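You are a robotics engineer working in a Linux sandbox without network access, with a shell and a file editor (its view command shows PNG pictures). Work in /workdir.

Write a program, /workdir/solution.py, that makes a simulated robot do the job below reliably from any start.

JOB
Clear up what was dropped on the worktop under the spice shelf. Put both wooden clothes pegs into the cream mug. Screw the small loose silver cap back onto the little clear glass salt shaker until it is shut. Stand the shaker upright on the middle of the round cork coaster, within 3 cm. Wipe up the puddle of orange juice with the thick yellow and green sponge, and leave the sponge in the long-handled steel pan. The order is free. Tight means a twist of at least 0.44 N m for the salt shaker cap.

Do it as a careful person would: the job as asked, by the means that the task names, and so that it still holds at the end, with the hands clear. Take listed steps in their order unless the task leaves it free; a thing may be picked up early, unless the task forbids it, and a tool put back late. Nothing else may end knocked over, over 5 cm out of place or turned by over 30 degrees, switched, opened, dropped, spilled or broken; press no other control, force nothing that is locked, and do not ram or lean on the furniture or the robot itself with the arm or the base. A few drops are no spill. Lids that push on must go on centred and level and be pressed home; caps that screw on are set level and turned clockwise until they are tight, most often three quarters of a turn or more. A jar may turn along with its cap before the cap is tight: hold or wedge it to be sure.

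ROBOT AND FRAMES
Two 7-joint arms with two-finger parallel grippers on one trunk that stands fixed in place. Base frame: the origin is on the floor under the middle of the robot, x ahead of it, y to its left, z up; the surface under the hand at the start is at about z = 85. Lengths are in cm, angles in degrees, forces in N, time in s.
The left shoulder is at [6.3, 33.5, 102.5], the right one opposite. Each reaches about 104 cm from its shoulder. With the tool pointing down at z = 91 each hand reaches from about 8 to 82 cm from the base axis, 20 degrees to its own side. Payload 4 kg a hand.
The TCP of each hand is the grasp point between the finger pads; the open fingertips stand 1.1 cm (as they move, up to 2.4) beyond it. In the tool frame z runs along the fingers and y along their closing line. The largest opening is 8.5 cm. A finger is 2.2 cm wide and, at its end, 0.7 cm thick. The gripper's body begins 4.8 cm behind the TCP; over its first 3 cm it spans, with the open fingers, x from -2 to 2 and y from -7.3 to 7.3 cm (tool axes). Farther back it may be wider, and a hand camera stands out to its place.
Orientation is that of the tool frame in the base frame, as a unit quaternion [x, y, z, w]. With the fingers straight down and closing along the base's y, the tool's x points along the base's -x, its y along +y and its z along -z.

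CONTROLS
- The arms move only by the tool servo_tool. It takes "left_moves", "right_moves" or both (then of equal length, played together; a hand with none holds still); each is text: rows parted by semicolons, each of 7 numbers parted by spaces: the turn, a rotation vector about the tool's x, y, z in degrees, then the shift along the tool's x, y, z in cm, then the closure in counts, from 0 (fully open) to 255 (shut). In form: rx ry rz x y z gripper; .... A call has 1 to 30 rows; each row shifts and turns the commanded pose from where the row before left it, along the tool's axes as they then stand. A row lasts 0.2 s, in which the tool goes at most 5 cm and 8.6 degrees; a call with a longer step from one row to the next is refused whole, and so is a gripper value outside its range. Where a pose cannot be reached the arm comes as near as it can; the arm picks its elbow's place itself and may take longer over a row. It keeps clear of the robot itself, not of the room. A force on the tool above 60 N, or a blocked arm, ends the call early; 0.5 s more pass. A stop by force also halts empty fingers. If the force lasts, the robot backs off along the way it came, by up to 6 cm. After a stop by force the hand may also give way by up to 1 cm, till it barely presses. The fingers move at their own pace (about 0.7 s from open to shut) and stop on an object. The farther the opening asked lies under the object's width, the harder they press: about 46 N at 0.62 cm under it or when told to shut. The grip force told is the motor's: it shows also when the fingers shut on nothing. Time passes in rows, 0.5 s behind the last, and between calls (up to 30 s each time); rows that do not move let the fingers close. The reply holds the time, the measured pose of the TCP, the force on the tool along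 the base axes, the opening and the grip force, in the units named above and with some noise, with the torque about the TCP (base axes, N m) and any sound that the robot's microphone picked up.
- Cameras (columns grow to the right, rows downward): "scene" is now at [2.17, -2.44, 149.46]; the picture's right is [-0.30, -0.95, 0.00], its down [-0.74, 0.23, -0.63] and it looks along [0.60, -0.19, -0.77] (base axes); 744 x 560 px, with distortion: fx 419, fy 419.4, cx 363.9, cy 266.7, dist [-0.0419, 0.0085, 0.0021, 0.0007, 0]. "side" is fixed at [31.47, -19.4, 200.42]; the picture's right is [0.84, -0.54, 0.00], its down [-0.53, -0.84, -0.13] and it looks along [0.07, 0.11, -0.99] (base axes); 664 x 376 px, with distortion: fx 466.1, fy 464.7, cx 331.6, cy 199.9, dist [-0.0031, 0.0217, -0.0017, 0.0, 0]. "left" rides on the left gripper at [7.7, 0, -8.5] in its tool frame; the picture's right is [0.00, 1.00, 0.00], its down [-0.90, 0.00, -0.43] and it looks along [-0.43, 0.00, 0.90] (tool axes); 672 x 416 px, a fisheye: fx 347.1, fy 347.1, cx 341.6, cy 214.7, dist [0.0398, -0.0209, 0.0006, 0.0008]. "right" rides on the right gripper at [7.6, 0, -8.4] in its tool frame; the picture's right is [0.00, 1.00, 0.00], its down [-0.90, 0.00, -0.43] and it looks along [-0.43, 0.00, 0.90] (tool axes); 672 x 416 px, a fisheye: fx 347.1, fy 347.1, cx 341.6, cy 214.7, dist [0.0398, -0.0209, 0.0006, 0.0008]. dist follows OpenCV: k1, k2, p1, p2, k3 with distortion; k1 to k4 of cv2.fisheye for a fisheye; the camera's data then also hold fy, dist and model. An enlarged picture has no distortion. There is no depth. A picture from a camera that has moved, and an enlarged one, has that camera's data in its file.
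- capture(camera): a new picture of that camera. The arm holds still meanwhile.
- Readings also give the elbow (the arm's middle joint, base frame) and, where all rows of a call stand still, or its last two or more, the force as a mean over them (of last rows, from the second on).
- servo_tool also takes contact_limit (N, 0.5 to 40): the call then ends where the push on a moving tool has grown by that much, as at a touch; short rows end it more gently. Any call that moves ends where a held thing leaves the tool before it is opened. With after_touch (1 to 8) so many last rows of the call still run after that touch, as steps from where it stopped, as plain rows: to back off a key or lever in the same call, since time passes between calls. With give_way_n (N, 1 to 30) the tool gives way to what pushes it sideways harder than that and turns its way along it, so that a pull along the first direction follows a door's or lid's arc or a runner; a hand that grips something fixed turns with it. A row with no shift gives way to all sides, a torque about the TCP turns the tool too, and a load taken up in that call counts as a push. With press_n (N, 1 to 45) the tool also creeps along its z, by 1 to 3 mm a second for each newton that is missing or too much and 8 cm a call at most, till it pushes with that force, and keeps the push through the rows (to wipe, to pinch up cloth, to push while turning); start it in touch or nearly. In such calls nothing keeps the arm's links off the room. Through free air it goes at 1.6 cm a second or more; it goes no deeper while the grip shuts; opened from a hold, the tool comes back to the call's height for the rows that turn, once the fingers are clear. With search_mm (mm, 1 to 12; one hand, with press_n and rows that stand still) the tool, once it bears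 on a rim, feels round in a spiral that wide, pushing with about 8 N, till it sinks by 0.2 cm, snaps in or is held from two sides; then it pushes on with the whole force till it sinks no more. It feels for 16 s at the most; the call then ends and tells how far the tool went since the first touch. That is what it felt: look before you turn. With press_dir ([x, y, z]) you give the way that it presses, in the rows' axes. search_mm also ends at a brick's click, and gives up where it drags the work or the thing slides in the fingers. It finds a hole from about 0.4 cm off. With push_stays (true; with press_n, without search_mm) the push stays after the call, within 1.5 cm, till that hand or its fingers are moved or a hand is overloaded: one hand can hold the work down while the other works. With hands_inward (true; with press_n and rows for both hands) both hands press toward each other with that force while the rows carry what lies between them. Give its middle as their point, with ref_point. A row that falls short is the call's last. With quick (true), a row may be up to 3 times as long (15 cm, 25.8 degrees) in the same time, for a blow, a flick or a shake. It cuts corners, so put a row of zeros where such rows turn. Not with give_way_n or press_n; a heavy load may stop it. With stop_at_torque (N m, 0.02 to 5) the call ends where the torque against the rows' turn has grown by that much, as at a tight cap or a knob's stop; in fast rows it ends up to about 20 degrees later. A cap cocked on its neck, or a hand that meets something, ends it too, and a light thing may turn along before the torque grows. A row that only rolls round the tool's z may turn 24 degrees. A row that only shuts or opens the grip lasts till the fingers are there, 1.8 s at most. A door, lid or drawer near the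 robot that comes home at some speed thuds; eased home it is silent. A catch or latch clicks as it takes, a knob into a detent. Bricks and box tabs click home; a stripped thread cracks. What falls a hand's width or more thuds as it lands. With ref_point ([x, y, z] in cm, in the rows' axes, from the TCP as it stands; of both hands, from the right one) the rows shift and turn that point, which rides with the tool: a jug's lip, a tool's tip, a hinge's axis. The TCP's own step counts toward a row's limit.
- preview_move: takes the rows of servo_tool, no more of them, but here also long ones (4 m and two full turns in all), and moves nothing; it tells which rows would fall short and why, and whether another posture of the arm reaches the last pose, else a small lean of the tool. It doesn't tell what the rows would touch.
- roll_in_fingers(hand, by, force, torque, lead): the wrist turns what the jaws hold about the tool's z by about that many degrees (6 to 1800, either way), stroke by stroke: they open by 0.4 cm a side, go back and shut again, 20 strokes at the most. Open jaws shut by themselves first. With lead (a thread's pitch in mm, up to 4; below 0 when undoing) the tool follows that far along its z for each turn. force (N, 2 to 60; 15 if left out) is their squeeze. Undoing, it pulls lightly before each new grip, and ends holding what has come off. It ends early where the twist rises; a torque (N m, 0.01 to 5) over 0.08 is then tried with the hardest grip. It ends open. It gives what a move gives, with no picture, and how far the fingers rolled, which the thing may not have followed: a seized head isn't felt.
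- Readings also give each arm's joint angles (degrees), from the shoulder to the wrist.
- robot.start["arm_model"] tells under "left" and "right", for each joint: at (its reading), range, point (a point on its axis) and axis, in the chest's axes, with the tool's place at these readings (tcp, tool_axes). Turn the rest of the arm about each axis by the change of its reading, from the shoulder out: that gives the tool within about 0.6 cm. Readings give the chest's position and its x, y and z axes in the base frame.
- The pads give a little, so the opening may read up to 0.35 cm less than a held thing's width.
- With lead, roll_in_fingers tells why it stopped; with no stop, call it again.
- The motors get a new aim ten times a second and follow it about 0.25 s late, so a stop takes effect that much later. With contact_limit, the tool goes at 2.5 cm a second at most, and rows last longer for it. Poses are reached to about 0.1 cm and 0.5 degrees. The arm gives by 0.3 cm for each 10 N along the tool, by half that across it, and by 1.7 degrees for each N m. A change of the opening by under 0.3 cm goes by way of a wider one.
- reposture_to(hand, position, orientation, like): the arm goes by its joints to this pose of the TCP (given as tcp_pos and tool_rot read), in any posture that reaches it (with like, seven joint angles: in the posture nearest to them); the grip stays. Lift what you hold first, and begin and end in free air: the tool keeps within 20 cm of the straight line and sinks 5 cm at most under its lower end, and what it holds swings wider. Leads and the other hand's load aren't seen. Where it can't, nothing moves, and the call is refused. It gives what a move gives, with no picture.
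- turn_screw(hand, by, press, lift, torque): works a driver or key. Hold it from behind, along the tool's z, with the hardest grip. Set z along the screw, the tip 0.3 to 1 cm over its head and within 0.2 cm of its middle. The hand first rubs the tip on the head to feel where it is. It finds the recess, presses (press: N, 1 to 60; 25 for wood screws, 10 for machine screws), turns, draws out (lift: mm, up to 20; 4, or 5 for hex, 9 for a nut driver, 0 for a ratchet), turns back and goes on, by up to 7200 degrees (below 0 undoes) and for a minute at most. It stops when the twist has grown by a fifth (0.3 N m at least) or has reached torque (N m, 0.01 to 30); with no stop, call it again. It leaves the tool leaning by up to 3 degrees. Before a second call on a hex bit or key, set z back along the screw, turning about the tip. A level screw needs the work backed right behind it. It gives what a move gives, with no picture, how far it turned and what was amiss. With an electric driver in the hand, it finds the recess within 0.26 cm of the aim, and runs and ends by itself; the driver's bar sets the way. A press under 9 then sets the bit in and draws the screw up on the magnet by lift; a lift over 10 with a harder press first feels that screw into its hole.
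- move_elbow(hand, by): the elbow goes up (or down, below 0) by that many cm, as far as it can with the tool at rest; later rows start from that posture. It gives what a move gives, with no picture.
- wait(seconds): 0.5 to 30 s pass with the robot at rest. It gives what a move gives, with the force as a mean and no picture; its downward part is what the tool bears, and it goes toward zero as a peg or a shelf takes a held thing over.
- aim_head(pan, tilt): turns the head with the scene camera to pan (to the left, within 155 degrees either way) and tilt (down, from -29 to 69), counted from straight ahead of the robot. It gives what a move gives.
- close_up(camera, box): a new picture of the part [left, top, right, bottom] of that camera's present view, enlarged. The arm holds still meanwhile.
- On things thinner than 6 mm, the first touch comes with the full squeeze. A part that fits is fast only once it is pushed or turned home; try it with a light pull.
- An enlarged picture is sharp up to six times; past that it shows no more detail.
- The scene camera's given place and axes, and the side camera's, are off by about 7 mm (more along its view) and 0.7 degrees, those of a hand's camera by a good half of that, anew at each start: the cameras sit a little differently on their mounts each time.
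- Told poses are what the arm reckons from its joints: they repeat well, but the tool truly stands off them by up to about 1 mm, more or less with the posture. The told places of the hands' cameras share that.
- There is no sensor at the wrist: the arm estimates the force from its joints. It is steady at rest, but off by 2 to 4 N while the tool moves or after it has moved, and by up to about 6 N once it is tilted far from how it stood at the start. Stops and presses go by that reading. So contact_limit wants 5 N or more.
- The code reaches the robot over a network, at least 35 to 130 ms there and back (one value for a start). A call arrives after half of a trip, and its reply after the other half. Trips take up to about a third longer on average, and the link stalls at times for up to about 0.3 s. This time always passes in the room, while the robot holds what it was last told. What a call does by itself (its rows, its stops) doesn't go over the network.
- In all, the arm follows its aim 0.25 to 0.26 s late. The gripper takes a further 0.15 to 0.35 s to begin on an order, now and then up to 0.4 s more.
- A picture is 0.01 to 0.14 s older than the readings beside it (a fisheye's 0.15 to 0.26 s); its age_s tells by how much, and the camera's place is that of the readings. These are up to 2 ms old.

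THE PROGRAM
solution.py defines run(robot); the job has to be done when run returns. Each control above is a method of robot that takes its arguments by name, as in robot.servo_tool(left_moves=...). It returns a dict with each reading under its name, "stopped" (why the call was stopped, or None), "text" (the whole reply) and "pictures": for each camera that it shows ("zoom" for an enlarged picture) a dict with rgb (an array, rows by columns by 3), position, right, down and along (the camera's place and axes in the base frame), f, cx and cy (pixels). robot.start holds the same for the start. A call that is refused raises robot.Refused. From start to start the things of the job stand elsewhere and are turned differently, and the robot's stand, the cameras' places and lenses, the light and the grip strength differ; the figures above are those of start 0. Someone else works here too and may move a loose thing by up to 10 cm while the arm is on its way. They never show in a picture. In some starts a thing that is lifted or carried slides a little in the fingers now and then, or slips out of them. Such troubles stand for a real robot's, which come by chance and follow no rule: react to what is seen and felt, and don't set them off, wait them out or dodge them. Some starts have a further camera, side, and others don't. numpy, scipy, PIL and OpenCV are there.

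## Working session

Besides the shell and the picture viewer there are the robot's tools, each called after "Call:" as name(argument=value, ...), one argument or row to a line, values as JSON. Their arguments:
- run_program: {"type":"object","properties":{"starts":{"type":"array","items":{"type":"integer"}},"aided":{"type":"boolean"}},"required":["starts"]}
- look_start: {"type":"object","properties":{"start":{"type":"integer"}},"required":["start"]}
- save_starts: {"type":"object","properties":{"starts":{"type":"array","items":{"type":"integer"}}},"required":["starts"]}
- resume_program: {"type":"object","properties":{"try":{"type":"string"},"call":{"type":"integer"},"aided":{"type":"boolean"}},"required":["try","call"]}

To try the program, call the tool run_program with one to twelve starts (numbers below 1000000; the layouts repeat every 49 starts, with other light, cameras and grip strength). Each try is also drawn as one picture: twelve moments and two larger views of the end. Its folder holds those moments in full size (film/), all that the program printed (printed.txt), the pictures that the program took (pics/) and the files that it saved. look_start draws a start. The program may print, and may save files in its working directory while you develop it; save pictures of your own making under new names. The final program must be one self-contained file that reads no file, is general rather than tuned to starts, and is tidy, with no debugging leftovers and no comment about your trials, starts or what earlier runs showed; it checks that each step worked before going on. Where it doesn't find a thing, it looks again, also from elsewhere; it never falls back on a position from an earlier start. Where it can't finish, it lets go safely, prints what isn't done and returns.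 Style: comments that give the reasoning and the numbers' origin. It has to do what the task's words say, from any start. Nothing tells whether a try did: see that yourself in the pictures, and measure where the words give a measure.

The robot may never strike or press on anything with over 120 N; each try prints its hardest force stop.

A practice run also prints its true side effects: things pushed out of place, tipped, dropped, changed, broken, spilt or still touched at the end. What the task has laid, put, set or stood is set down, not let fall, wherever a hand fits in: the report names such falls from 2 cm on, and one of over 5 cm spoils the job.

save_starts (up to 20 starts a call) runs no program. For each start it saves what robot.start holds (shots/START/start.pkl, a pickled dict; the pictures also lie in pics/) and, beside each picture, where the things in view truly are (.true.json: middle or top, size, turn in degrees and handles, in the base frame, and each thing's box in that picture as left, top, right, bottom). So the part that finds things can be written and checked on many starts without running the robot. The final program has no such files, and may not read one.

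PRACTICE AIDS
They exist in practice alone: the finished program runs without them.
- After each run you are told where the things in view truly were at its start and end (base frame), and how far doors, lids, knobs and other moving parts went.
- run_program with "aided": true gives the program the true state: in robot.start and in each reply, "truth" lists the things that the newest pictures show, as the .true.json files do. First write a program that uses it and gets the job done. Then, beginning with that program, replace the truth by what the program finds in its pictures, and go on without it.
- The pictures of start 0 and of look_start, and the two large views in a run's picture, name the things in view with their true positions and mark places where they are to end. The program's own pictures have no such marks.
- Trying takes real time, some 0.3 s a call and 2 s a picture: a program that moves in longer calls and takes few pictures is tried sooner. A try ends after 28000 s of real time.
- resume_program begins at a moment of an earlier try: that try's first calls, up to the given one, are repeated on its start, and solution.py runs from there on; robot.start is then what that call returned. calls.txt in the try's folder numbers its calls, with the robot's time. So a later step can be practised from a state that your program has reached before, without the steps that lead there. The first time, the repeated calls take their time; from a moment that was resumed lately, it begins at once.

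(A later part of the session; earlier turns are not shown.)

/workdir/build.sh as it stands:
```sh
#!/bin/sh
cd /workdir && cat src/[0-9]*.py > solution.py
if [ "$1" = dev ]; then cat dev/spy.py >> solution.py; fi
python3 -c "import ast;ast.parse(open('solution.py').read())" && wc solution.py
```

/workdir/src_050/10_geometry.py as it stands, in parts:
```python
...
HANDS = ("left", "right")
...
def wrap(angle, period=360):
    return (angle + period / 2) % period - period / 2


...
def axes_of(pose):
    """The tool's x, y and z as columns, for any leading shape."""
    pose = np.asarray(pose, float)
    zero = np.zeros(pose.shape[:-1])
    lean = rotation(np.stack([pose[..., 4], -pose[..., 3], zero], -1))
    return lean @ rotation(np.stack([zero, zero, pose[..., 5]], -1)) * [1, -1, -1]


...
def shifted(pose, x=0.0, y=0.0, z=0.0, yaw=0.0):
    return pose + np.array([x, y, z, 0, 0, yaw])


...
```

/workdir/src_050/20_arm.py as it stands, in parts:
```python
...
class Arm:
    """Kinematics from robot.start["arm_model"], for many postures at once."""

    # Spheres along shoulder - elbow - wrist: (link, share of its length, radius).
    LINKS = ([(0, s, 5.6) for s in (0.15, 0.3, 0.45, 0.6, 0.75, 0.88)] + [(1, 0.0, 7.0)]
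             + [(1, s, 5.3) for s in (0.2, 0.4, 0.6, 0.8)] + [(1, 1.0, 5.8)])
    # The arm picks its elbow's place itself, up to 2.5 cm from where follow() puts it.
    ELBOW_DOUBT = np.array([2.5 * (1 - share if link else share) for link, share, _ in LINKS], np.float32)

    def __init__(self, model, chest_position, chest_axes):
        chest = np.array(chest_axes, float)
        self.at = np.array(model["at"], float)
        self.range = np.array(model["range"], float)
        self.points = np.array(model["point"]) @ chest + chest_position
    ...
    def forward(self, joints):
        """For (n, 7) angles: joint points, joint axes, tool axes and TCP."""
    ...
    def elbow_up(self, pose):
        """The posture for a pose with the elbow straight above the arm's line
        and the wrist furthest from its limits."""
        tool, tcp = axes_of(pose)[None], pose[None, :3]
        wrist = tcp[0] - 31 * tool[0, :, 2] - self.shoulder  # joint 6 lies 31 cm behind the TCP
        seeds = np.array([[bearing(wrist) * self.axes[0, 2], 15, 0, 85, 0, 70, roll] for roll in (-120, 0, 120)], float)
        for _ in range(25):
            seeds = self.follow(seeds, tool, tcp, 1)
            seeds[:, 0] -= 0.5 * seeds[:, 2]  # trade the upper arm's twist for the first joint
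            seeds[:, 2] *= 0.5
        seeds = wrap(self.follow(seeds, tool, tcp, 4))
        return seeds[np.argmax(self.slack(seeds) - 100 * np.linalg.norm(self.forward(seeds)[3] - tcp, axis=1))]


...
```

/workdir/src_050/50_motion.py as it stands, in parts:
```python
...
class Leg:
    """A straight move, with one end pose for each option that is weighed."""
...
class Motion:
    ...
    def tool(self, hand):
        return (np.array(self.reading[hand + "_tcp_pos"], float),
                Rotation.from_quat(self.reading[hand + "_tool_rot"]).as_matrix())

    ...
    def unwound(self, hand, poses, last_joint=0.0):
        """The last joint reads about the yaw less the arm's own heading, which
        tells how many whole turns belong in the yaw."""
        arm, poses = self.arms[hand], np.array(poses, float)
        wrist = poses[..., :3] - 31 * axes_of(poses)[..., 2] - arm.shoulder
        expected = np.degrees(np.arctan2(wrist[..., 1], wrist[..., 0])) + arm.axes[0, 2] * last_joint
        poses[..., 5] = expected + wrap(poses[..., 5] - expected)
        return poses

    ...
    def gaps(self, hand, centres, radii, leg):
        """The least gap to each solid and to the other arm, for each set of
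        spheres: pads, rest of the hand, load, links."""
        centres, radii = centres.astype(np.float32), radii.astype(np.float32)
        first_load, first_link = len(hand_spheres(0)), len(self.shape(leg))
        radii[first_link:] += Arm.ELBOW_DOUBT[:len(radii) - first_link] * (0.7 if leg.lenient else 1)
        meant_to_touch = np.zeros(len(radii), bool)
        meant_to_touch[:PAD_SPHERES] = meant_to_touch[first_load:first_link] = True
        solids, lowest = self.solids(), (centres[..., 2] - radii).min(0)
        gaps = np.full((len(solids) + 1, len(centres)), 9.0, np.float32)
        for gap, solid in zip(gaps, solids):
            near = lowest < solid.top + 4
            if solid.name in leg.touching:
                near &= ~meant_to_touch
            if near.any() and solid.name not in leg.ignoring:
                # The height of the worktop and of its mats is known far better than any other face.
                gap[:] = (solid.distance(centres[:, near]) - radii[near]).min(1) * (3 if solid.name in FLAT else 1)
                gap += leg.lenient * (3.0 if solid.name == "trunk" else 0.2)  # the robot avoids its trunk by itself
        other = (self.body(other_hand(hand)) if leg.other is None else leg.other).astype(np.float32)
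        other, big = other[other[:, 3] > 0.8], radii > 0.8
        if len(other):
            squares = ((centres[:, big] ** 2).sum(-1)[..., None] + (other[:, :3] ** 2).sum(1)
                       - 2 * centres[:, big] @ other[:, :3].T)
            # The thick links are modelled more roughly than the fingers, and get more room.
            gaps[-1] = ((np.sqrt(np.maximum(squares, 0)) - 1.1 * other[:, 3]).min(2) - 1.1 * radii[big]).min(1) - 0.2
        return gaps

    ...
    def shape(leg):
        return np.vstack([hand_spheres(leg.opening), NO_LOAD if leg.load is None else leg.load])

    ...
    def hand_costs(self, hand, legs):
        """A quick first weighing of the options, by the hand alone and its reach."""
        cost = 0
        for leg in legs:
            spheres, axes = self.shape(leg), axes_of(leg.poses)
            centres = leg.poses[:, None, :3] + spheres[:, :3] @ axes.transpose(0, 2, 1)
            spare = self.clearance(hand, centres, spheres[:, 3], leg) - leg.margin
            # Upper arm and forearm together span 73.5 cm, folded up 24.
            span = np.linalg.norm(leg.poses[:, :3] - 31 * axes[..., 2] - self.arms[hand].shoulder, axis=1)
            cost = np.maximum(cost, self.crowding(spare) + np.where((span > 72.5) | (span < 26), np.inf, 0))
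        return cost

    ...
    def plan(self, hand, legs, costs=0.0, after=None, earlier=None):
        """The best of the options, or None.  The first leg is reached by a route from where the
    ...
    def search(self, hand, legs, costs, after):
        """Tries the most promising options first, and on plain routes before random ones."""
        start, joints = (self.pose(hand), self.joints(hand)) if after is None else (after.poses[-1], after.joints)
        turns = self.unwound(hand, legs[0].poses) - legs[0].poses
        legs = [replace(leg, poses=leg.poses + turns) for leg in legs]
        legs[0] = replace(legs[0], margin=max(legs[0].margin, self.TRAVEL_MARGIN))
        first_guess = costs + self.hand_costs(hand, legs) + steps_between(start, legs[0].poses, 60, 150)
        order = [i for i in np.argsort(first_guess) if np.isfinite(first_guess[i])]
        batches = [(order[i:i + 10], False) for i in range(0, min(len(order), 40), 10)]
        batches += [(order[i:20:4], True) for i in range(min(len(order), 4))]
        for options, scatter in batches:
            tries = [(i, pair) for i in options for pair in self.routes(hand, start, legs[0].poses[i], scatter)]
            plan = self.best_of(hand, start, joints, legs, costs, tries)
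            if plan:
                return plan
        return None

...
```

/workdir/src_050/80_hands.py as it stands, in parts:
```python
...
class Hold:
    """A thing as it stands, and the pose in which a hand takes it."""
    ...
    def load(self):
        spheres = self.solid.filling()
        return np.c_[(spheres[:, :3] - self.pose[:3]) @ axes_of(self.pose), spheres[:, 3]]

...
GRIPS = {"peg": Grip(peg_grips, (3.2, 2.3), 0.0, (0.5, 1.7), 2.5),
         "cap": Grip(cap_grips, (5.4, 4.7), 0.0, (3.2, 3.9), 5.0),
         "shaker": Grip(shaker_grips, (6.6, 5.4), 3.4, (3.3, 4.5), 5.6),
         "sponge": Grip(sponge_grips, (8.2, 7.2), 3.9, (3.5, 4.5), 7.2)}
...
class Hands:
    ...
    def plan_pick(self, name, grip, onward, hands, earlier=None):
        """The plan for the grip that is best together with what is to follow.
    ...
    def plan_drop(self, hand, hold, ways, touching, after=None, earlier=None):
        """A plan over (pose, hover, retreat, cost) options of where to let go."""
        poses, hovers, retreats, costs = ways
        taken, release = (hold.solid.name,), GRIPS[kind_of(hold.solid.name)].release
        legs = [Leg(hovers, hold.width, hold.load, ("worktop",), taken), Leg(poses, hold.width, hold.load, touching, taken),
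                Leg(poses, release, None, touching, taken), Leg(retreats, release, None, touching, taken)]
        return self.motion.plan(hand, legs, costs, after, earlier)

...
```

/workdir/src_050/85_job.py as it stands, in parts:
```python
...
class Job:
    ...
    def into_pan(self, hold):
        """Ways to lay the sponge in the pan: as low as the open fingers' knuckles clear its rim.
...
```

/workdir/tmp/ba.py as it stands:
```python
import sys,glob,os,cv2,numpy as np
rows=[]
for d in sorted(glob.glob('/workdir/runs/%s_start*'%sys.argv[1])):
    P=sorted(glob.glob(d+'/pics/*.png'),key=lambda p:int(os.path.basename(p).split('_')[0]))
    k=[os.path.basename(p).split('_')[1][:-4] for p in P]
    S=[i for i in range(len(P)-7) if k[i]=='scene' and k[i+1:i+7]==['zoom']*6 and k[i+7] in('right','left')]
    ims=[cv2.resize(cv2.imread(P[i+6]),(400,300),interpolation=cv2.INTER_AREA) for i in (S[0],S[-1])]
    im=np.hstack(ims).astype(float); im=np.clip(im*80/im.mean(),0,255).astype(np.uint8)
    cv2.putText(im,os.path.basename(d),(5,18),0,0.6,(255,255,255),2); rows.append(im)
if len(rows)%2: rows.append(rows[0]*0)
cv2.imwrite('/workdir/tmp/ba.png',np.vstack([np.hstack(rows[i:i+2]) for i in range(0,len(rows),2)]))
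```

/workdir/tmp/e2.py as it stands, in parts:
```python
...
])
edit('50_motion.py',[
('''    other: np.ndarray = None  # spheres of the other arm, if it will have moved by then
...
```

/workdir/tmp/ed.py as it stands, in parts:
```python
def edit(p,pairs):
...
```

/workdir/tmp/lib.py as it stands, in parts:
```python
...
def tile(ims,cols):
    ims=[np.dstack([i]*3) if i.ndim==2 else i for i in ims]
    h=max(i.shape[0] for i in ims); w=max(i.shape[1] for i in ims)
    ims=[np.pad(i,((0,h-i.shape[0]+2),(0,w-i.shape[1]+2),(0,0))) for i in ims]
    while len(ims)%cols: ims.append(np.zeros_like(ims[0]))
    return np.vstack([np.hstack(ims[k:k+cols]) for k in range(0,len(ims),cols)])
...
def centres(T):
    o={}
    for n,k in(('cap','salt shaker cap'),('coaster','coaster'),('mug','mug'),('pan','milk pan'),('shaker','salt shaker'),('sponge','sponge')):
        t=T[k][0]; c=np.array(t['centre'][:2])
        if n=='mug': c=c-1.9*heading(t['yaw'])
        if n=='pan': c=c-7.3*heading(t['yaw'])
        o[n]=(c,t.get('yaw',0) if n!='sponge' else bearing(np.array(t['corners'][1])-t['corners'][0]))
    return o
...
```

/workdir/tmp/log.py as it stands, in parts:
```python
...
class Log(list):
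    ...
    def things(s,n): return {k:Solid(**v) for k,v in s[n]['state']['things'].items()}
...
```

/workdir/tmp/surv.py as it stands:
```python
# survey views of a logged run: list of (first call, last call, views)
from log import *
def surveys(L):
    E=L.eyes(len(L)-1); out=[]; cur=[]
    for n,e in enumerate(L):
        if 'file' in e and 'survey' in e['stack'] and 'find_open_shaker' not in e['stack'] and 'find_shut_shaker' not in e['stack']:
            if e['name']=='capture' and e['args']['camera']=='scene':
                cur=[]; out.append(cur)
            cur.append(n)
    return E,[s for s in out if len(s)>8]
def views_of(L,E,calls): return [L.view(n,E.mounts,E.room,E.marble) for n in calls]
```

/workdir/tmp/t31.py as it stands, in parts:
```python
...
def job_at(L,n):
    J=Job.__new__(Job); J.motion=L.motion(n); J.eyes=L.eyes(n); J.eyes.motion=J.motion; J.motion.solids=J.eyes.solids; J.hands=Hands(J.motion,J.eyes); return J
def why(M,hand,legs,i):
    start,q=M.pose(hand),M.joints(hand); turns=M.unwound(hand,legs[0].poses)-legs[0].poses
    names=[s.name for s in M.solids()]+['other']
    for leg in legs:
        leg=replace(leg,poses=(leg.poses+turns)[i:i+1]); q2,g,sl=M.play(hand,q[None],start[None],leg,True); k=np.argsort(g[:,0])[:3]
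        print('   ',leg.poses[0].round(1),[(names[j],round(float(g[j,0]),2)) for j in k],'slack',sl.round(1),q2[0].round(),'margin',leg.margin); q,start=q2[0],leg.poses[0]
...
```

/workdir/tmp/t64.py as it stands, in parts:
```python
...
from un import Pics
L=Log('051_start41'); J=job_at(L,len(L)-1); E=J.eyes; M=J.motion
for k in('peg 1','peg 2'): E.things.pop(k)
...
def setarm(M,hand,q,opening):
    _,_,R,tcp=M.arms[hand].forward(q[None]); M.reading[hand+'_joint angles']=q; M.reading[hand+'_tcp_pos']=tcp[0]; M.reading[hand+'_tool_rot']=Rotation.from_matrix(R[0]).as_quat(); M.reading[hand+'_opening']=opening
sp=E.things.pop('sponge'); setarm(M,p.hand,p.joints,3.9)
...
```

```bash
cd /workdir/tmp; export OMP_NUM_THREADS=1; cat > t65.py <<'E'
from t31 import *
L=Log('051_start41'); J=job_at(L,len(L)-1); E=J.eyes; M=J.motion
for k in('peg 1','peg 2'): E.things.pop(k)
on=J.hands.onward(J.into_pan,())
def onward(plan,hold):
    t=time.time(); c=on(plan,hold); print(plan.hand,plan.poses[1].round(1),round(plan.cost,1),round(c,1),round(time.time()-t,1),flush=True); return c
p=J.hands.plan_pick('sponge',GRIPS['sponge'],onward,HANDS)
def setarm(M,hand,q,opening):
    _,_,R,tcp=M.arms[hand].forward(q[None]); M.reading[hand+'_joint angles']=q; M.reading[hand+'_tcp_pos']=tcp[0]; M.reading[hand+'_tool_rot']=Rotation.from_matrix(R[0]).as_quat(); M.reading[hand+'_opening']=opening
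sp=E.things.pop('sponge'); setarm(M,p.hand,p.joints,3.9)
for w in (4.5,3.9):
    hold=Hold(sp,p.poses[1],w); M.load[p.hand]=hold.load
    poses,hovers,retreats,costs=J.into_pan(hold); i=140; print(w,costs[i])
    one=lambda q:np.tile(np.array(q,float),(len(poses),1))
    legs=[Leg(one([32.2,-16.55,100,0,0,36]),w,hold.load),Leg(one([42.8,-38.7,100,12,0,-24]),w,hold.load),Leg(hovers,w,hold.load,('worktop',)),Leg(poses,w,hold.load),Leg(poses,7.2),Leg(retreats,7.2)]
    for l in legs[2:]: l.poses[:,5]=wrap(l.poses[:,5])
    why(M,p.hand,legs,i)
    legs=legs[2:]; legs[0].margin=1.0
    hc=M.hand_costs(p.hand,[replace(l,lenient=True) for l in legs]); fg=costs+hc; o=np.argsort(fg); print(np.isfinite(fg).sum(),list(o).index(140)); print(np.c_[poses[o[:48],2],wrap(poses[o[:48],5]),hovers[o[:48],3:5],costs[o[:48]],hc[o[:48]]].round(1))
E
time python3 t65.py
```

```text
left [ 32.2 -16.6  88.6   0.    0.   36. ] 1.3 inf 0.1
left [ 32.2 -16.6  88.6   0.    0.   36. ] 1.3 inf 0.1
left [  32.2  -16.6   88.6    0.     0.  -144. ] 1.3 inf 0.1
left [  32.4  -16.4   88.7  -12.1   -8.8 -144. ] 1.6 inf 0.1
left [ 32.  -16.7  88.7  12.1   8.8  36. ] 1.9 inf 0.1
left [  32.7  -16.2   88.6  -22.7  -16.5 -144. ] 2.0 inf 0.1
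left [  32.8  -16.1   88.5  -29.9  -21.7 -144. ] 2.3 inf 0.1
left [ 32.4 -16.4  88.7 -12.1  -8.8  36. ] 2.6 inf 0.1
left [  33.   -16.    88.4  -36.4  -26.5 -144. ] 2.7 inf 0.1
left [  32.   -16.7   88.7   12.1    8.8 -144. ] 2.7 inf 0.1
left [ 32.7 -16.2  88.6 -22.7 -16.5  36. ] 3.0 inf 0.1
left [ 32.8 -16.1  88.5 -29.9 -21.7  36. ] 3.3 inf 0.1
left [ 33.  -16.   88.4 -36.4 -26.5  36. ] 3.6 inf 0.1
right [ 32.2 -16.6  88.6   0.    0.   36. ] 1.0 10.1 1.3
right [ 32.2 -16.6  88.6   0.    0.   36. ] 1.0 10.1 1.3
right [ 32.4 -16.4  88.7 -12.1  -8.8  36. ] 2.1 9.3 0.3
right [ 32.7 -16.2  88.6 -22.7 -16.5  36. ] 2.5 11.3 0.5
right [ 32.8 -16.1  88.5 -29.9 -21.7  36. ] 3.0 14.5 0.4
right [ 33.  -16.   88.4 -36.4 -26.5  36. ] 4.1 inf 0.1
right [  32.8  -16.1   88.5  -29.9  -21.7 -144. ] 4.1 14.7 0.3
right [  33.   -16.    88.4  -36.4  -26.5 -144. ] 4.2 inf 0.1
right [  32.7  -16.2   88.6  -22.7  -16.5 -144. ] 4.4 13.2 0.2
4.5 5.6
    [ 32.2 -16.6 100.    0.    0.   36. ] [('worktop', 10.47), ('trunk', 12.8), ('wall', 12.84)] slack [23.7] [ 30.   4.  -2. 112.   0.  65.   4.] margin 0.25
    [ 42.8 -38.7 100.   12.    0.  -24. ] [('wall', 8.71), ('worktop', 9.0), ('coaster', 9.0)] slack [29.5] [  8.   4.  20. 113.  -5.  52.  -9.] margin 0.25
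    [ 58.7 -41.   98.2  12.    0.  -24. ] [('pan', 2.2), ('handle', 2.46), ('shelf', 2.54)] slack [32.8] [  3.  26.  20.  88. -13.  57.  -4.] margin 0.25
    [ 59.1 -41.   90.1   0.    0.  -24. ] [('pan', 1.1), ('handle', 1.82), ('shelf', 1.87)] slack [53.6] [  2.  39.  19.  80. -13.  63.  -5.] margin 0.25
    [ 59.1 -41.   90.1   0.    0.  -24. ] [('pan', 0.65), ('handle', 2.69), ('shelf', 4.07)] slack [53.6] [  2.  39.  19.  80. -13.  63.  -5.] margin 0.25
    [ 58.7 -41.   96.7  12.    0.  -24. ] [('pan', 1.37), ('shelf', 2.62), ('handle', 3.39)] slack [55.] [  3.  26.  19.  90. -14.  54.  -3.] margin 0.25
284 95
[[  89.6  156.     0.     0.     1.6    3.6]
 [  89.6  -24.     0.     0.     1.6    3.6]
 [  89.6   66.     0.     0.     1.6    3.6]
 [  89.6  141.     0.     0.     1.6    3.6]
 [  89.6  -39.     0.     0.     1.6    3.6]
 [  89.6 -114.     0.     0.     1.6    3.6]
 [  89.6  -54.     0.     0.     1.6    3.6]
 [  89.6  126.     0.     0.     1.6    3.6]
 [  89.6   51.     0.     0.     1.6    3.6]
 [  89.6 -129.     0.     0.     1.6    3.6]
 [  89.6  171.     0.     0.     1.6    3.6]
 [  89.6   -9.     0.     0.     1.6    3.6]
 [  89.6 -144.     0.     0.     1.6    3.6]
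 [  89.6 -159.     0.     0.     1.6    3.6]
 [  89.6 -174.     0.     0.     1.6    3.6]
 [  89.6   36.     0.     0.     1.6    3.6]
 [  89.6   21.     0.     0.     1.6    3.6]
 [  89.6    6.     0.     0.     1.6    3.6]
 [  90.1  -24.     0.     0.     3.6    2.3]
 [  90.1  156.     0.     0.     3.6    2.3]
 [  90.1  -39.     0.     0.     3.6    2.3]
 [  90.1 -114.     0.     0.     3.6    2.3]
 [  90.1   66.     0.     0.     3.6    2.3]
 [  90.1  141.     0.     0.     3.6    2.3]
 [  90.1  126.     0.     0.     3.6    2.3]
 [  90.1  -54.     0.     0.     3.6    2.3]
 [  90.1 -129.     0.     0.     3.6    2.3]
 [  90.1   51.     0.     0.     3.6    2.3]
 [  90.1  171.     0.     0.     3.6    2.3]
 [  90.1   -9.     0.     0.     3.6    2.3]
 [  90.1 -159.     0.     0.     3.6    2.3]
 [  90.1   36.     0.     0.     3.6    2.3]
 [  90.1    6.     0.     0.     3.6    2.3]
 [  90.1   21.     0.     0.     3.6    2.3]
 [  90.1 -174.     0.     0.     3.6    2.3]
 [  90.1 -144.     0.     0.     3.6    2.3]
 [  89.6 -174.     0.     0.     2.6    3.8]
 [  89.6    6.     0.     0.     2.6    3.8]
 [  89.6   -9.     0.     0.     2.6    3.8]
 [  89.6  171.     0.     0.     2.6    3.8]
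 [  89.6  -24.     0.     0.     2.6    3.9]
 [  89.6   21.     0.     0.     2.6    3.9]
 [  89.6  141.     0.     0.     2.6    3.9]
 [  89.6  156.     0.     0.     2.6    3.9]
 [  89.6 -159.     0.     0.     2.6    3.9]
 [  89.6  -39.     0.     0.     2.6    3.9]
 [  89.6 -129.     0.     0.     2.6    3.9]
 [  89.6   51.     0.     0.     2.6    3.9]]
3.9 5.6
    [ 32.2 -16.6 100.    0.    0.   36. ] [('worktop', 10.47), ('trunk', 12.8), ('wall', 12.84)] slack [23.7] [ 30.   4.  -2. 112.   0.  65.   4.] margin 0.25
    [ 42.8 -38.7 100.   12.    0.  -24. ] [('wall', 8.71), ('worktop', 9.0), ('coaster', 9.0)] slack [29.5] [  8.   4.  20. 113.  -5.  52.  -9.] margin 0.25
    [ 58.7 -41.   98.2  12.    0.  -24. ] [('pan', 2.2), ('handle', 2.46), ('shelf', 2.54)] slack [32.8] [  3.  26.  20.  88. -13.  57.  -4.] margin 0.25
    [ 59.1 -41.   90.1   0.    0.  -24. ] [('pan', 1.35), ('handle', 1.82), ('shelf', 1.87)] slack [53.6] [  2.  39.  19.  80. -13.  63.  -5.] margin 0.25
    [ 59.1 -41.   90.1   0.    0.  -24. ] [('pan', 0.65), ('handle', 2.69), ('shelf', 4.07)] slack [53.6] [  2.  39.  19.  80. -13.  63.  -5.] margin 0.25
    [ 58.7 -41.   96.7  12.    0.  -24. ] [('pan', 1.37), ('shelf', 2.62), ('handle', 3.39)] slack [55.] [  3.  26.  19.  90. -14.  54.  -3.] margin 0.25
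288 97
[[  89.6  156.     0.     0.     1.6    3.6]
 [  89.6  -24.     0.     0.     1.6    3.6]
 [  89.6 -114.     0.     0.     1.6    3.6]
 [  89.6   66.     0.     0.     1.6    3.6]
 [  89.6  -39.     0.     0.     1.6    3.6]
 [  89.6  141.     0.     0.     1.6    3.6]
 [  89.6  126.     0.     0.     1.6    3.6]
 [  89.6  -54.     0.     0.     1.6    3.6]
 [  89.6   51.     0.     0.     1.6    3.6]
 [  89.6 -129.     0.     0.     1.6    3.6]
 [  89.6   -9.     0.     0.     1.6    3.6]
 [  89.6  171.     0.     0.     1.6    3.6]
 [  89.6 -144.     0.     0.     1.6    3.6]
 [  89.6   36.     0.     0.     1.6    3.6]
 [  89.6 -174.     0.     0.     1.6    3.6]
 [  89.6 -159.     0.     0.     1.6    3.6]
 [  89.6   21.     0.     0.     1.6    3.6]
 [  89.6    6.     0.     0.     1.6    3.6]
 [  90.1  -24.     0.     0.     3.6    2.3]
 [  90.1  156.     0.     0.     3.6    2.3]
 [  90.1  -39.     0.     0.     3.6    2.3]
 [  90.1 -114.     0.     0.     3.6    2.3]
 [  90.1   66.     0.     0.     3.6    2.3]
 [  90.1  141.     0.     0.     3.6    2.3]
 [  90.1  126.     0.     0.     3.6    2.3]
 [  90.1  -54.     0.     0.     3.6    2.3]
 [  90.1   51.     0.     0.     3.6    2.3]
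 [  90.1 -129.     0.     0.     3.6    2.3]
 [  90.1   -9.     0.     0.     3.6    2.3]
 [  90.1  171.     0.     0.     3.6    2.3]
 [  90.1   36.     0.     0.     3.6    2.3]
 [  90.1 -159.     0.     0.     3.6    2.3]
 [  90.1    6.     0.     0.     3.6    2.3]
 [  90.1   21.     0.     0.     3.6    2.3]
 [  90.1 -144.     0.     0.     3.6    2.3]
 [  90.1 -174.     0.     0.     3.6    2.3]
 [  89.6 -174.     0.     0.     2.6    3.8]
 [  89.6    6.     0.     0.     2.6    3.8]
 [  89.6   -9.     0.     0.     2.6    3.8]
 [  89.6  171.     0.     0.     2.6    3.8]
 [  89.6 -114.     0.     0.     2.6    3.9]
 [  89.6  -39.     0.     0.     2.6    3.9]
 [  89.6 -159.     0.     0.     2.6    3.9]
 [  89.6   21.     0.     0.     2.6    3.9]
 [  89.6  -24.     0.     0.     2.6    3.9]
 [  89.6 -129.     0.     0.     2.6    3.9]
 [  89.6  141.     0.     0.     2.6    3.9]
 [  89.6  156.     0.     0.     2.6    3.9]]
real	0m13.345s
user	0m11.217s
sys	0m0.486s
```

```bash
cd /workdir/tmp; export OMP_NUM_THREADS=1; python3 - <<'E'
from ed import edit
edit('50_motion.py',[
('''        spheres: pads, rest of the hand, load, links."""''','''        spheres: pads, rest of the hand, load, and the links or just the last of them."""'''),
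('''Arm.ELBOW_DOUBT[:len(radii) - first_link] * (0.7 if leg.lenient else 1)''','''Arm.ELBOW_DOUBT[len(Arm.LINKS) + first_link - len(radii):] * (0.7 if leg.lenient else 1)'''),
('''        """A quick first weighing of the options, by the hand alone and its reach."""
        cost = 0
        for leg in legs:
            spheres, axes = self.shape(leg), axes_of(leg.poses)
''','''        """A quick first weighing of the options, by the hand and the wrist alone and their reach."""
        cost = 0
        for leg in legs:
            spheres, axes = np.vstack([self.shape(leg), Arm.WRIST]), axes_of(leg.poses)
'''),
('''            span = np.linalg.norm(leg.poses[:, :3] - 31 * axes[..., 2] - self.arms[hand].shoulder, axis=1)
''','''            span = np.linalg.norm(centres[:, -1] - self.arms[hand].shoulder, axis=1)
'''),
('''        wrist = poses[..., :3] - 31 * axes_of(poses)[..., 2] - arm.shoulder
''','''        wrist = poses[..., :3] + axes_of(poses) @ Arm.WRIST[:3] - arm.shoulder
'''),
('''        """Tries the most promising options first, and on plain routes before random ones."""''',
 '''        """Tries the most promising options first, and on plain routes before random ones.
        Before work is given up, the less promising ones are tried as well."""'''),
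('''        batches += [(order[i:20:4], True) for i in range(min(len(order), 4))]
''','''        batches += [(order[i:20:4], True) for i in range(min(len(order), 4))]
        batches += [(order[i:i + 20], False) for i in range(40, min(len(order), 200), 20) if legs[0].lenient]
'''),
])
edit('20_arm.py',[
('''    # Spheres along shoulder''','''    WRIST = np.array([0, 0, -31, 5.8])  # the sphere round joint 6, in the tool's frame
    # Spheres along shoulder'''),
('''[(1, 1.0, 5.8)])''','''[(1, 1.0, WRIST[3])])'''),
('''        wrist = tcp[0] - 31 * tool[0, :, 2] - self.shoulder  # joint 6 lies 31 cm behind the TCP
''','''        wrist = tcp[0] + tool[0] @ self.WRIST[:3] - self.shoulder
'''),
])
E
cat > t66.py <<'E'
from t31 import *
L=Log('051_start41'); J=job_at(L,len(L)-1); E=J.eyes; M=J.motion
A=M.arms['right']; pts,_,R,tcp=A.forward(np.array([[3.,26,20,88,-13,57,-4],[30,40,-20,60,40,20,80]])); print(((pts[:,5]-tcp)[:,None]@R)[:,0])
for k in('peg 1','peg 2'): E.things.pop(k)
t=time.time(); p=J.hands.plan_pick('sponge',GRIPS['sponge'],J.hands.onward(J.into_pan,()),HANDS); print(p.hand,p.cost,p.poses[1],time.time()-t)
def setarm(M,hand,q,opening):
    _,_,R,tcp=M.arms[hand].forward(q[None]); M.reading[hand+'_joint angles']=q; M.reading[hand+'_tcp_pos']=tcp[0]; M.reading[hand+'_tool_rot']=Rotation.from_matrix(R[0]).as_quat(); M.reading[hand+'_opening']=opening
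sp=E.things.pop('sponge'); setarm(M,p.hand,p.joints,3.9)
for w in (4.5,3.9,3.7):
  for dz in (0,0.1,0.2,-0.1):
    hold=Hold(sp,shifted(p.poses[1],z=dz),w); M.load[p.hand]=hold.load; t=time.time()
    d=J.hands.plan_drop(p.hand,hold,J.into_pan(hold),()); print(w,dz,d and (d.cost,d.option,d.poses[1]),round(time.time()-t,1))
E
time python3 t66.py
```

```text
[[  0.     0.02 -30.95]
 [ -0.02   0.01 -30.95]]
right 1.0278527297852602 [ 32.2  -16.55  88.58   0.     0.    36.  ] 10.512773275375366
4.5 0 (np.float64(9.957640498324073), np.int64(122), array([ 59.07, -40.98,  90.08,   0.  ,   0.  ,  66.  ])) 0.5
4.5 0.1 (np.float64(9.042304406280122), np.int64(45), array([ 59.07, -40.98,  89.68,   0.  ,   0.  ,  -9.  ])) 0.5
4.5 0.2 (np.float64(8.777718195807028), np.int64(45), array([ 59.07, -40.98,  89.78,   0.  ,   0.  ,  -9.  ])) 0.6
4.5 -0.1 (np.float64(10.156966019381729), np.int64(122), array([ 59.07, -40.98,  89.98,   0.  ,   0.  ,  66.  ])) 0.4
3.9 0 (np.float64(9.71911969725672), np.int64(122), array([ 59.07, -40.98,  90.08,   0.  ,   0.  ,  66.  ])) 0.4
3.9 0.1 (np.float64(8.753370175475679), np.int64(45), array([ 59.07, -40.98,  89.68,   0.  ,   0.  ,  -9.  ])) 0.4
3.9 0.2 (np.float64(8.499907383810568), np.int64(45), array([ 59.07, -40.98,  89.78,   0.  ,   0.  ,  -9.  ])) 0.4
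3.9 -0.1 (np.float64(9.904589939822403), np.int64(122), array([ 59.07, -40.98,  89.98,   0.  ,   0.  ,  66.  ])) 0.4
3.7 0 (np.float64(9.644311099692024), np.int64(122), array([ 59.07, -40.98,  90.08,   0.  ,   0.  ,  66.  ])) 0.3
3.7 0.1 (np.float64(8.665857086295686), np.int64(45), array([ 59.07, -40.98,  89.68,   0.  ,   0.  ,  -9.  ])) 0.4
3.7 0.2 (np.float64(8.415056416880178), np.int64(45), array([ 59.07, -40.98,  89.78,   0.  ,   0.  ,  -9.  ])) 0.3
3.7 -0.1 (np.float64(9.82614563774034), np.int64(122), array([ 59.07, -40.98,  89.98,   0.  ,   0.  ,  66.  ])) 0.3
real	0m16.958s
user	0m15.358s
sys	0m0.344s
```

```bash
cd /workdir/tmp; export OMP_NUM_THREADS=1; python3 ba.py 050; cat ../runs/050_start43/printed.txt ../runs/050_start47/printed.txt ../runs/050_start36/printed.txt; sed -n 92,112p ../runs/050_start43/calls.txt | awk '{printf "%s:%s:%s ",$1,$2,$4}'; echo; ls ../runs/050_start43/pics | grep png | tr '\n' ' ' | cut -c1-1500
```

```text
74 s: put the peg 1 into the mug.
139 s: put the peg 2 into the mug.
207 s: wipe up the juice and leave the sponge in the pan.
Trouble: the sponge is not in the right hand.
308 s: screw the cap onto the shaker.
471 s: stand the shaker on the coaster.
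508 s: wipe up the juice and leave the sponge in the pan.
All done.
68 s: put the peg 1 into the mug.
131 s: put the peg 2 into the mug.
Trouble: the peg 2 is not in the left hand.
288 s: put the peg 1 into the mug.
349 s: wipe up the juice and leave the sponge in the pan.
431 s: screw the cap onto the shaker.
575 s: stand the shaker on the coaster.
All done.
68 s: put the peg 1 into the mug.
134 s: put the peg 2 into the mug.
202 s: wipe up the juice and leave the sponge in the pan.
290 s: screw the cap onto the shaker.
463 s: stand the shaker on the coaster.
Trouble: the shaker has slid in the right hand, and needs a new grip.
All done.
92:204.5:servo_tool 93:206.8:reposture_to 94:206.9:capture 95:207.5:close_up 96:233.5:servo_tool 97:237.3:servo_tool 98:237.4:capture 99:237.6:capture 100:239.9:servo_tool 101:243.5:servo_tool 102:245.1:servo_tool 103:246.5:servo_tool 104:248.0:servo_tool 105:251.2:servo_tool 106:252.2:servo_tool 107:255.7:servo_tool 108:255.8:capture 109:256.0:close_up 110:256.1:close_up 111:256.2:close_up 112:256.4:close_up 
000_left.png 000_right.png 000_scene.png 000_side.png 008_scene.png 009_zoom.png 010_zoom.png 011_zoom.png 012_zoom.png 013_zoom.png 014_zoom.png 016_right.png 018_right.png 021_right.png 023_right.png 025_right.png 028_right.png 033_left.png 035_left.png 037_left.png 040_left.png 042_left.png 044_left.png 047_zoom.png 049_zoom.png 050_zoom.png 052_left.png 053_zoom.png 060_scene.png 061_left.png 062_zoom.png 071_scene.png 072_left.png 073_zoom.png 076_left.png 077_scene.png 083_scene.png 084_zoom.png 088_scene.png 089_right.png 090_zoom.png 097_scene.png 098_right.png 099_zoom.png 102_right.png 103_scene.png 110_scene.png 111_zoom.png 115_scene.png 116_right.png 126_scene.png 127_zoom.png 128_zoom.png 129_zoom.png 130_zoom.png 131_zoom.png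 132_zoom.png 134_right.png 136_right.png 138_right.png 140_right.png 142_right.png 144_right.png 148_left.png 150_left.png 152_left.png 154_left.png 156_left.png 158_left.png 163_zoom.png 166_left.png 167_zoom.png 173_scene.png 174_left.png 175_zoom.png 181_scene.png 182_left.png 183_zoom.png 187_scene.png 188_right.png 189_zoom.png 239_scene.png 242_scene.png 243_left.png 249_scene.png 250_left.png 253_left.png 254_scene.png 259_scene.png 263_scene.png 264_right.png 270_scene.png 271_right.png 279_scene.png 280_right.png 281_zoom.png 283_scene.png 284_right.png 287_right.png 288_scene.png 293_scene.png 296_scene.png 297_zoom.png 298_zoom.png 299_zoom.png 300_zoom.png 301_zoom.png 302_zoom.png 304_right.png 306_right.png 308_right.png 310_
```

View /workdir/tmp/ba.png

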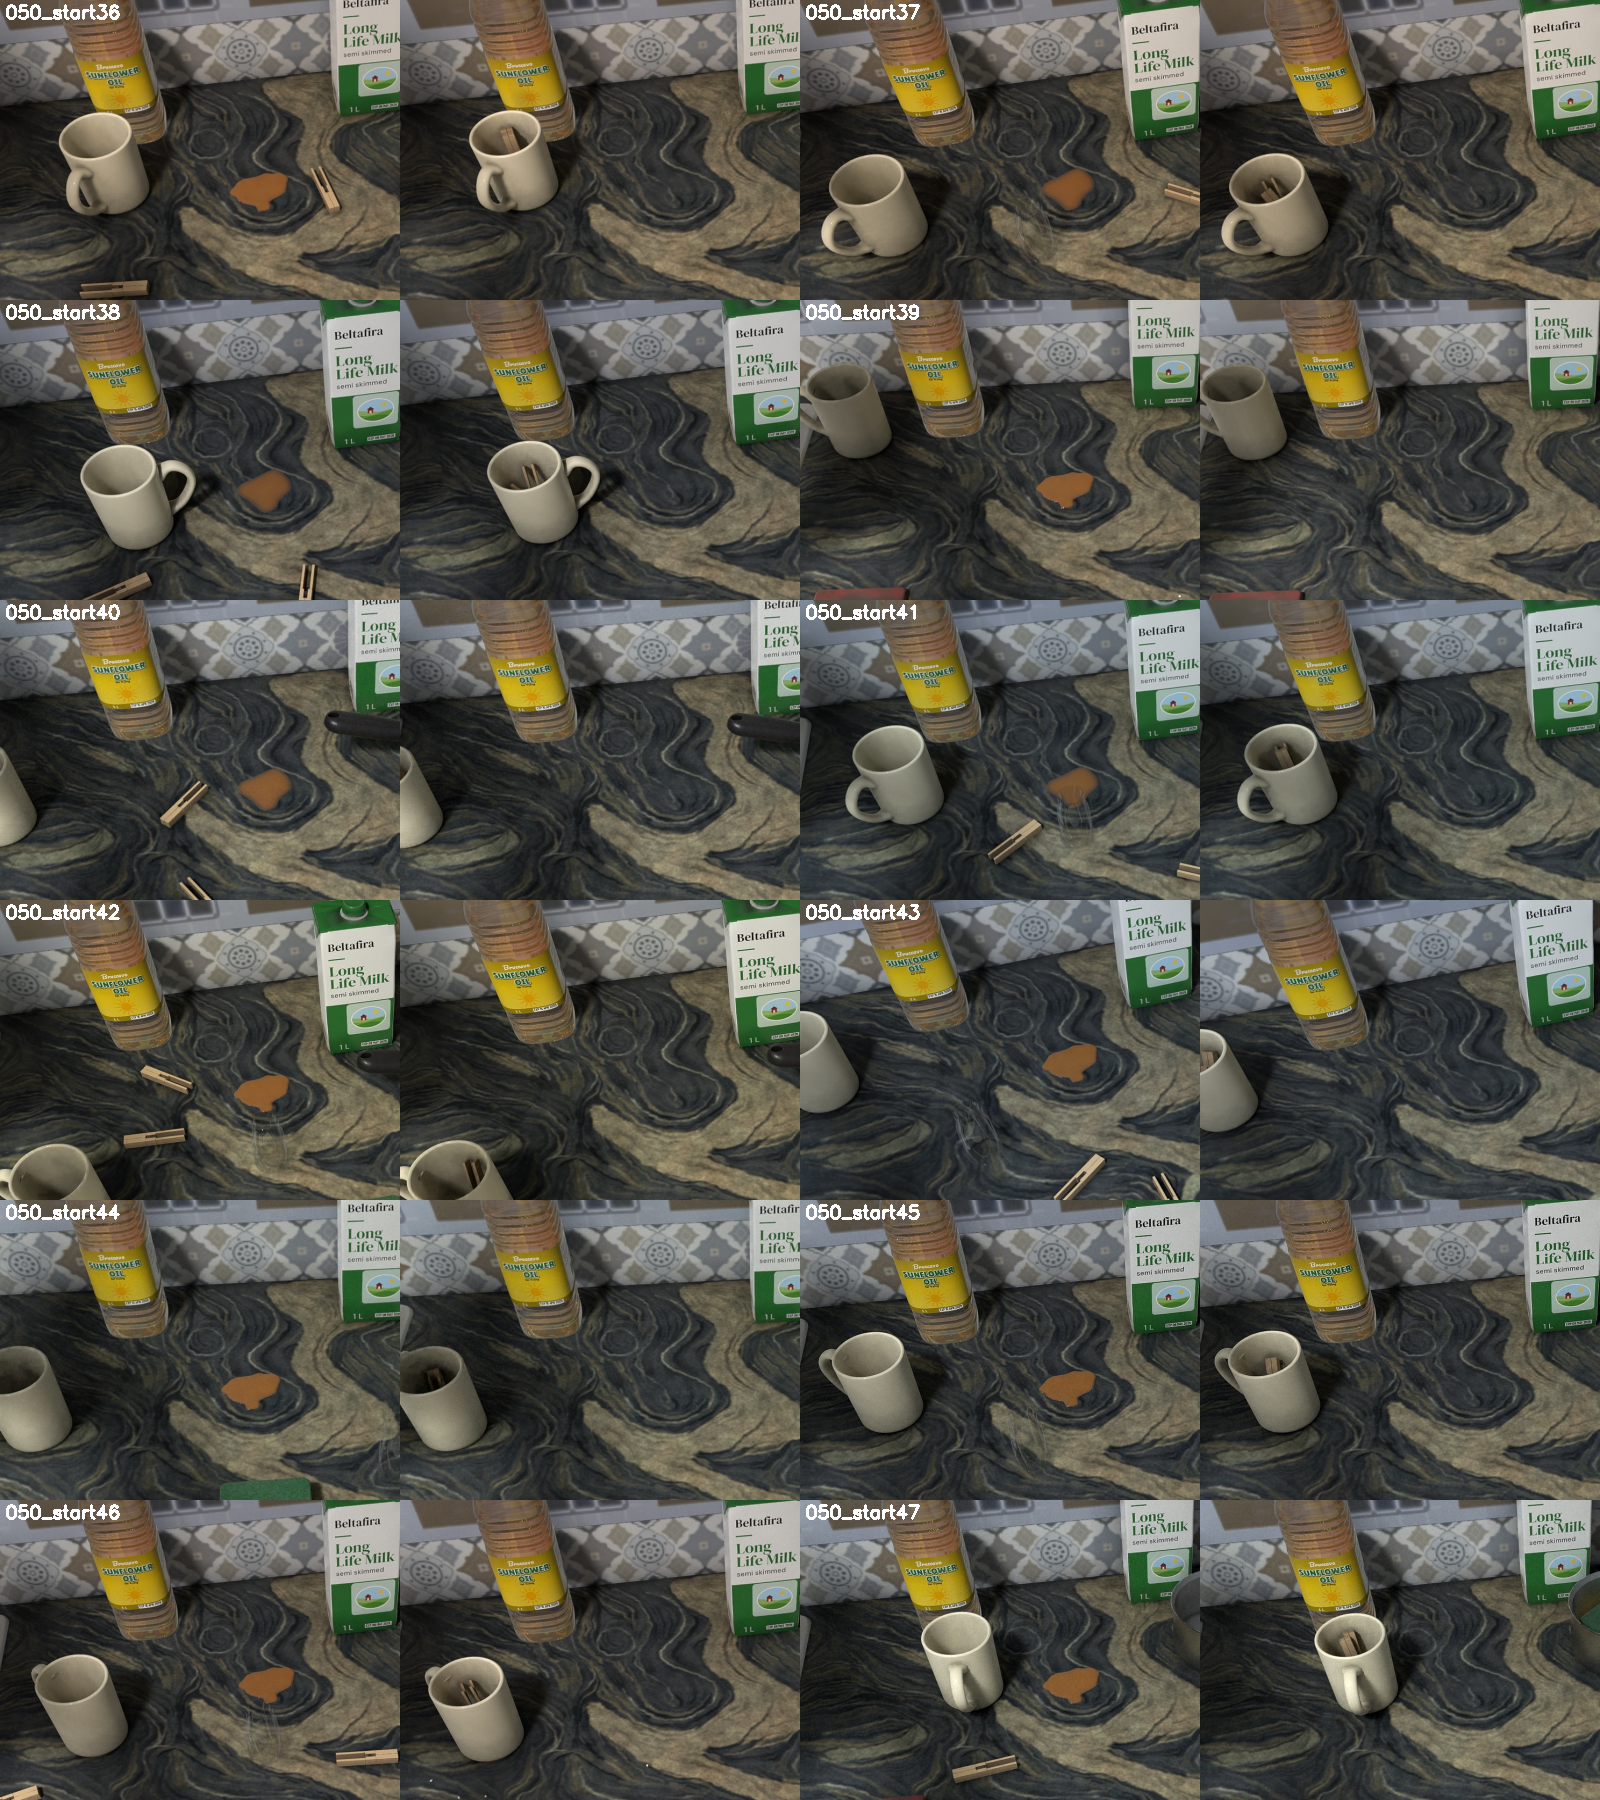

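```bash
cd /workdir; ./build.sh; cp solution.py solution_052.py; python3 -m pyflakes solution.py 2>/dev/null | head
```

```text
  2352  14989 122918 solution.py
```

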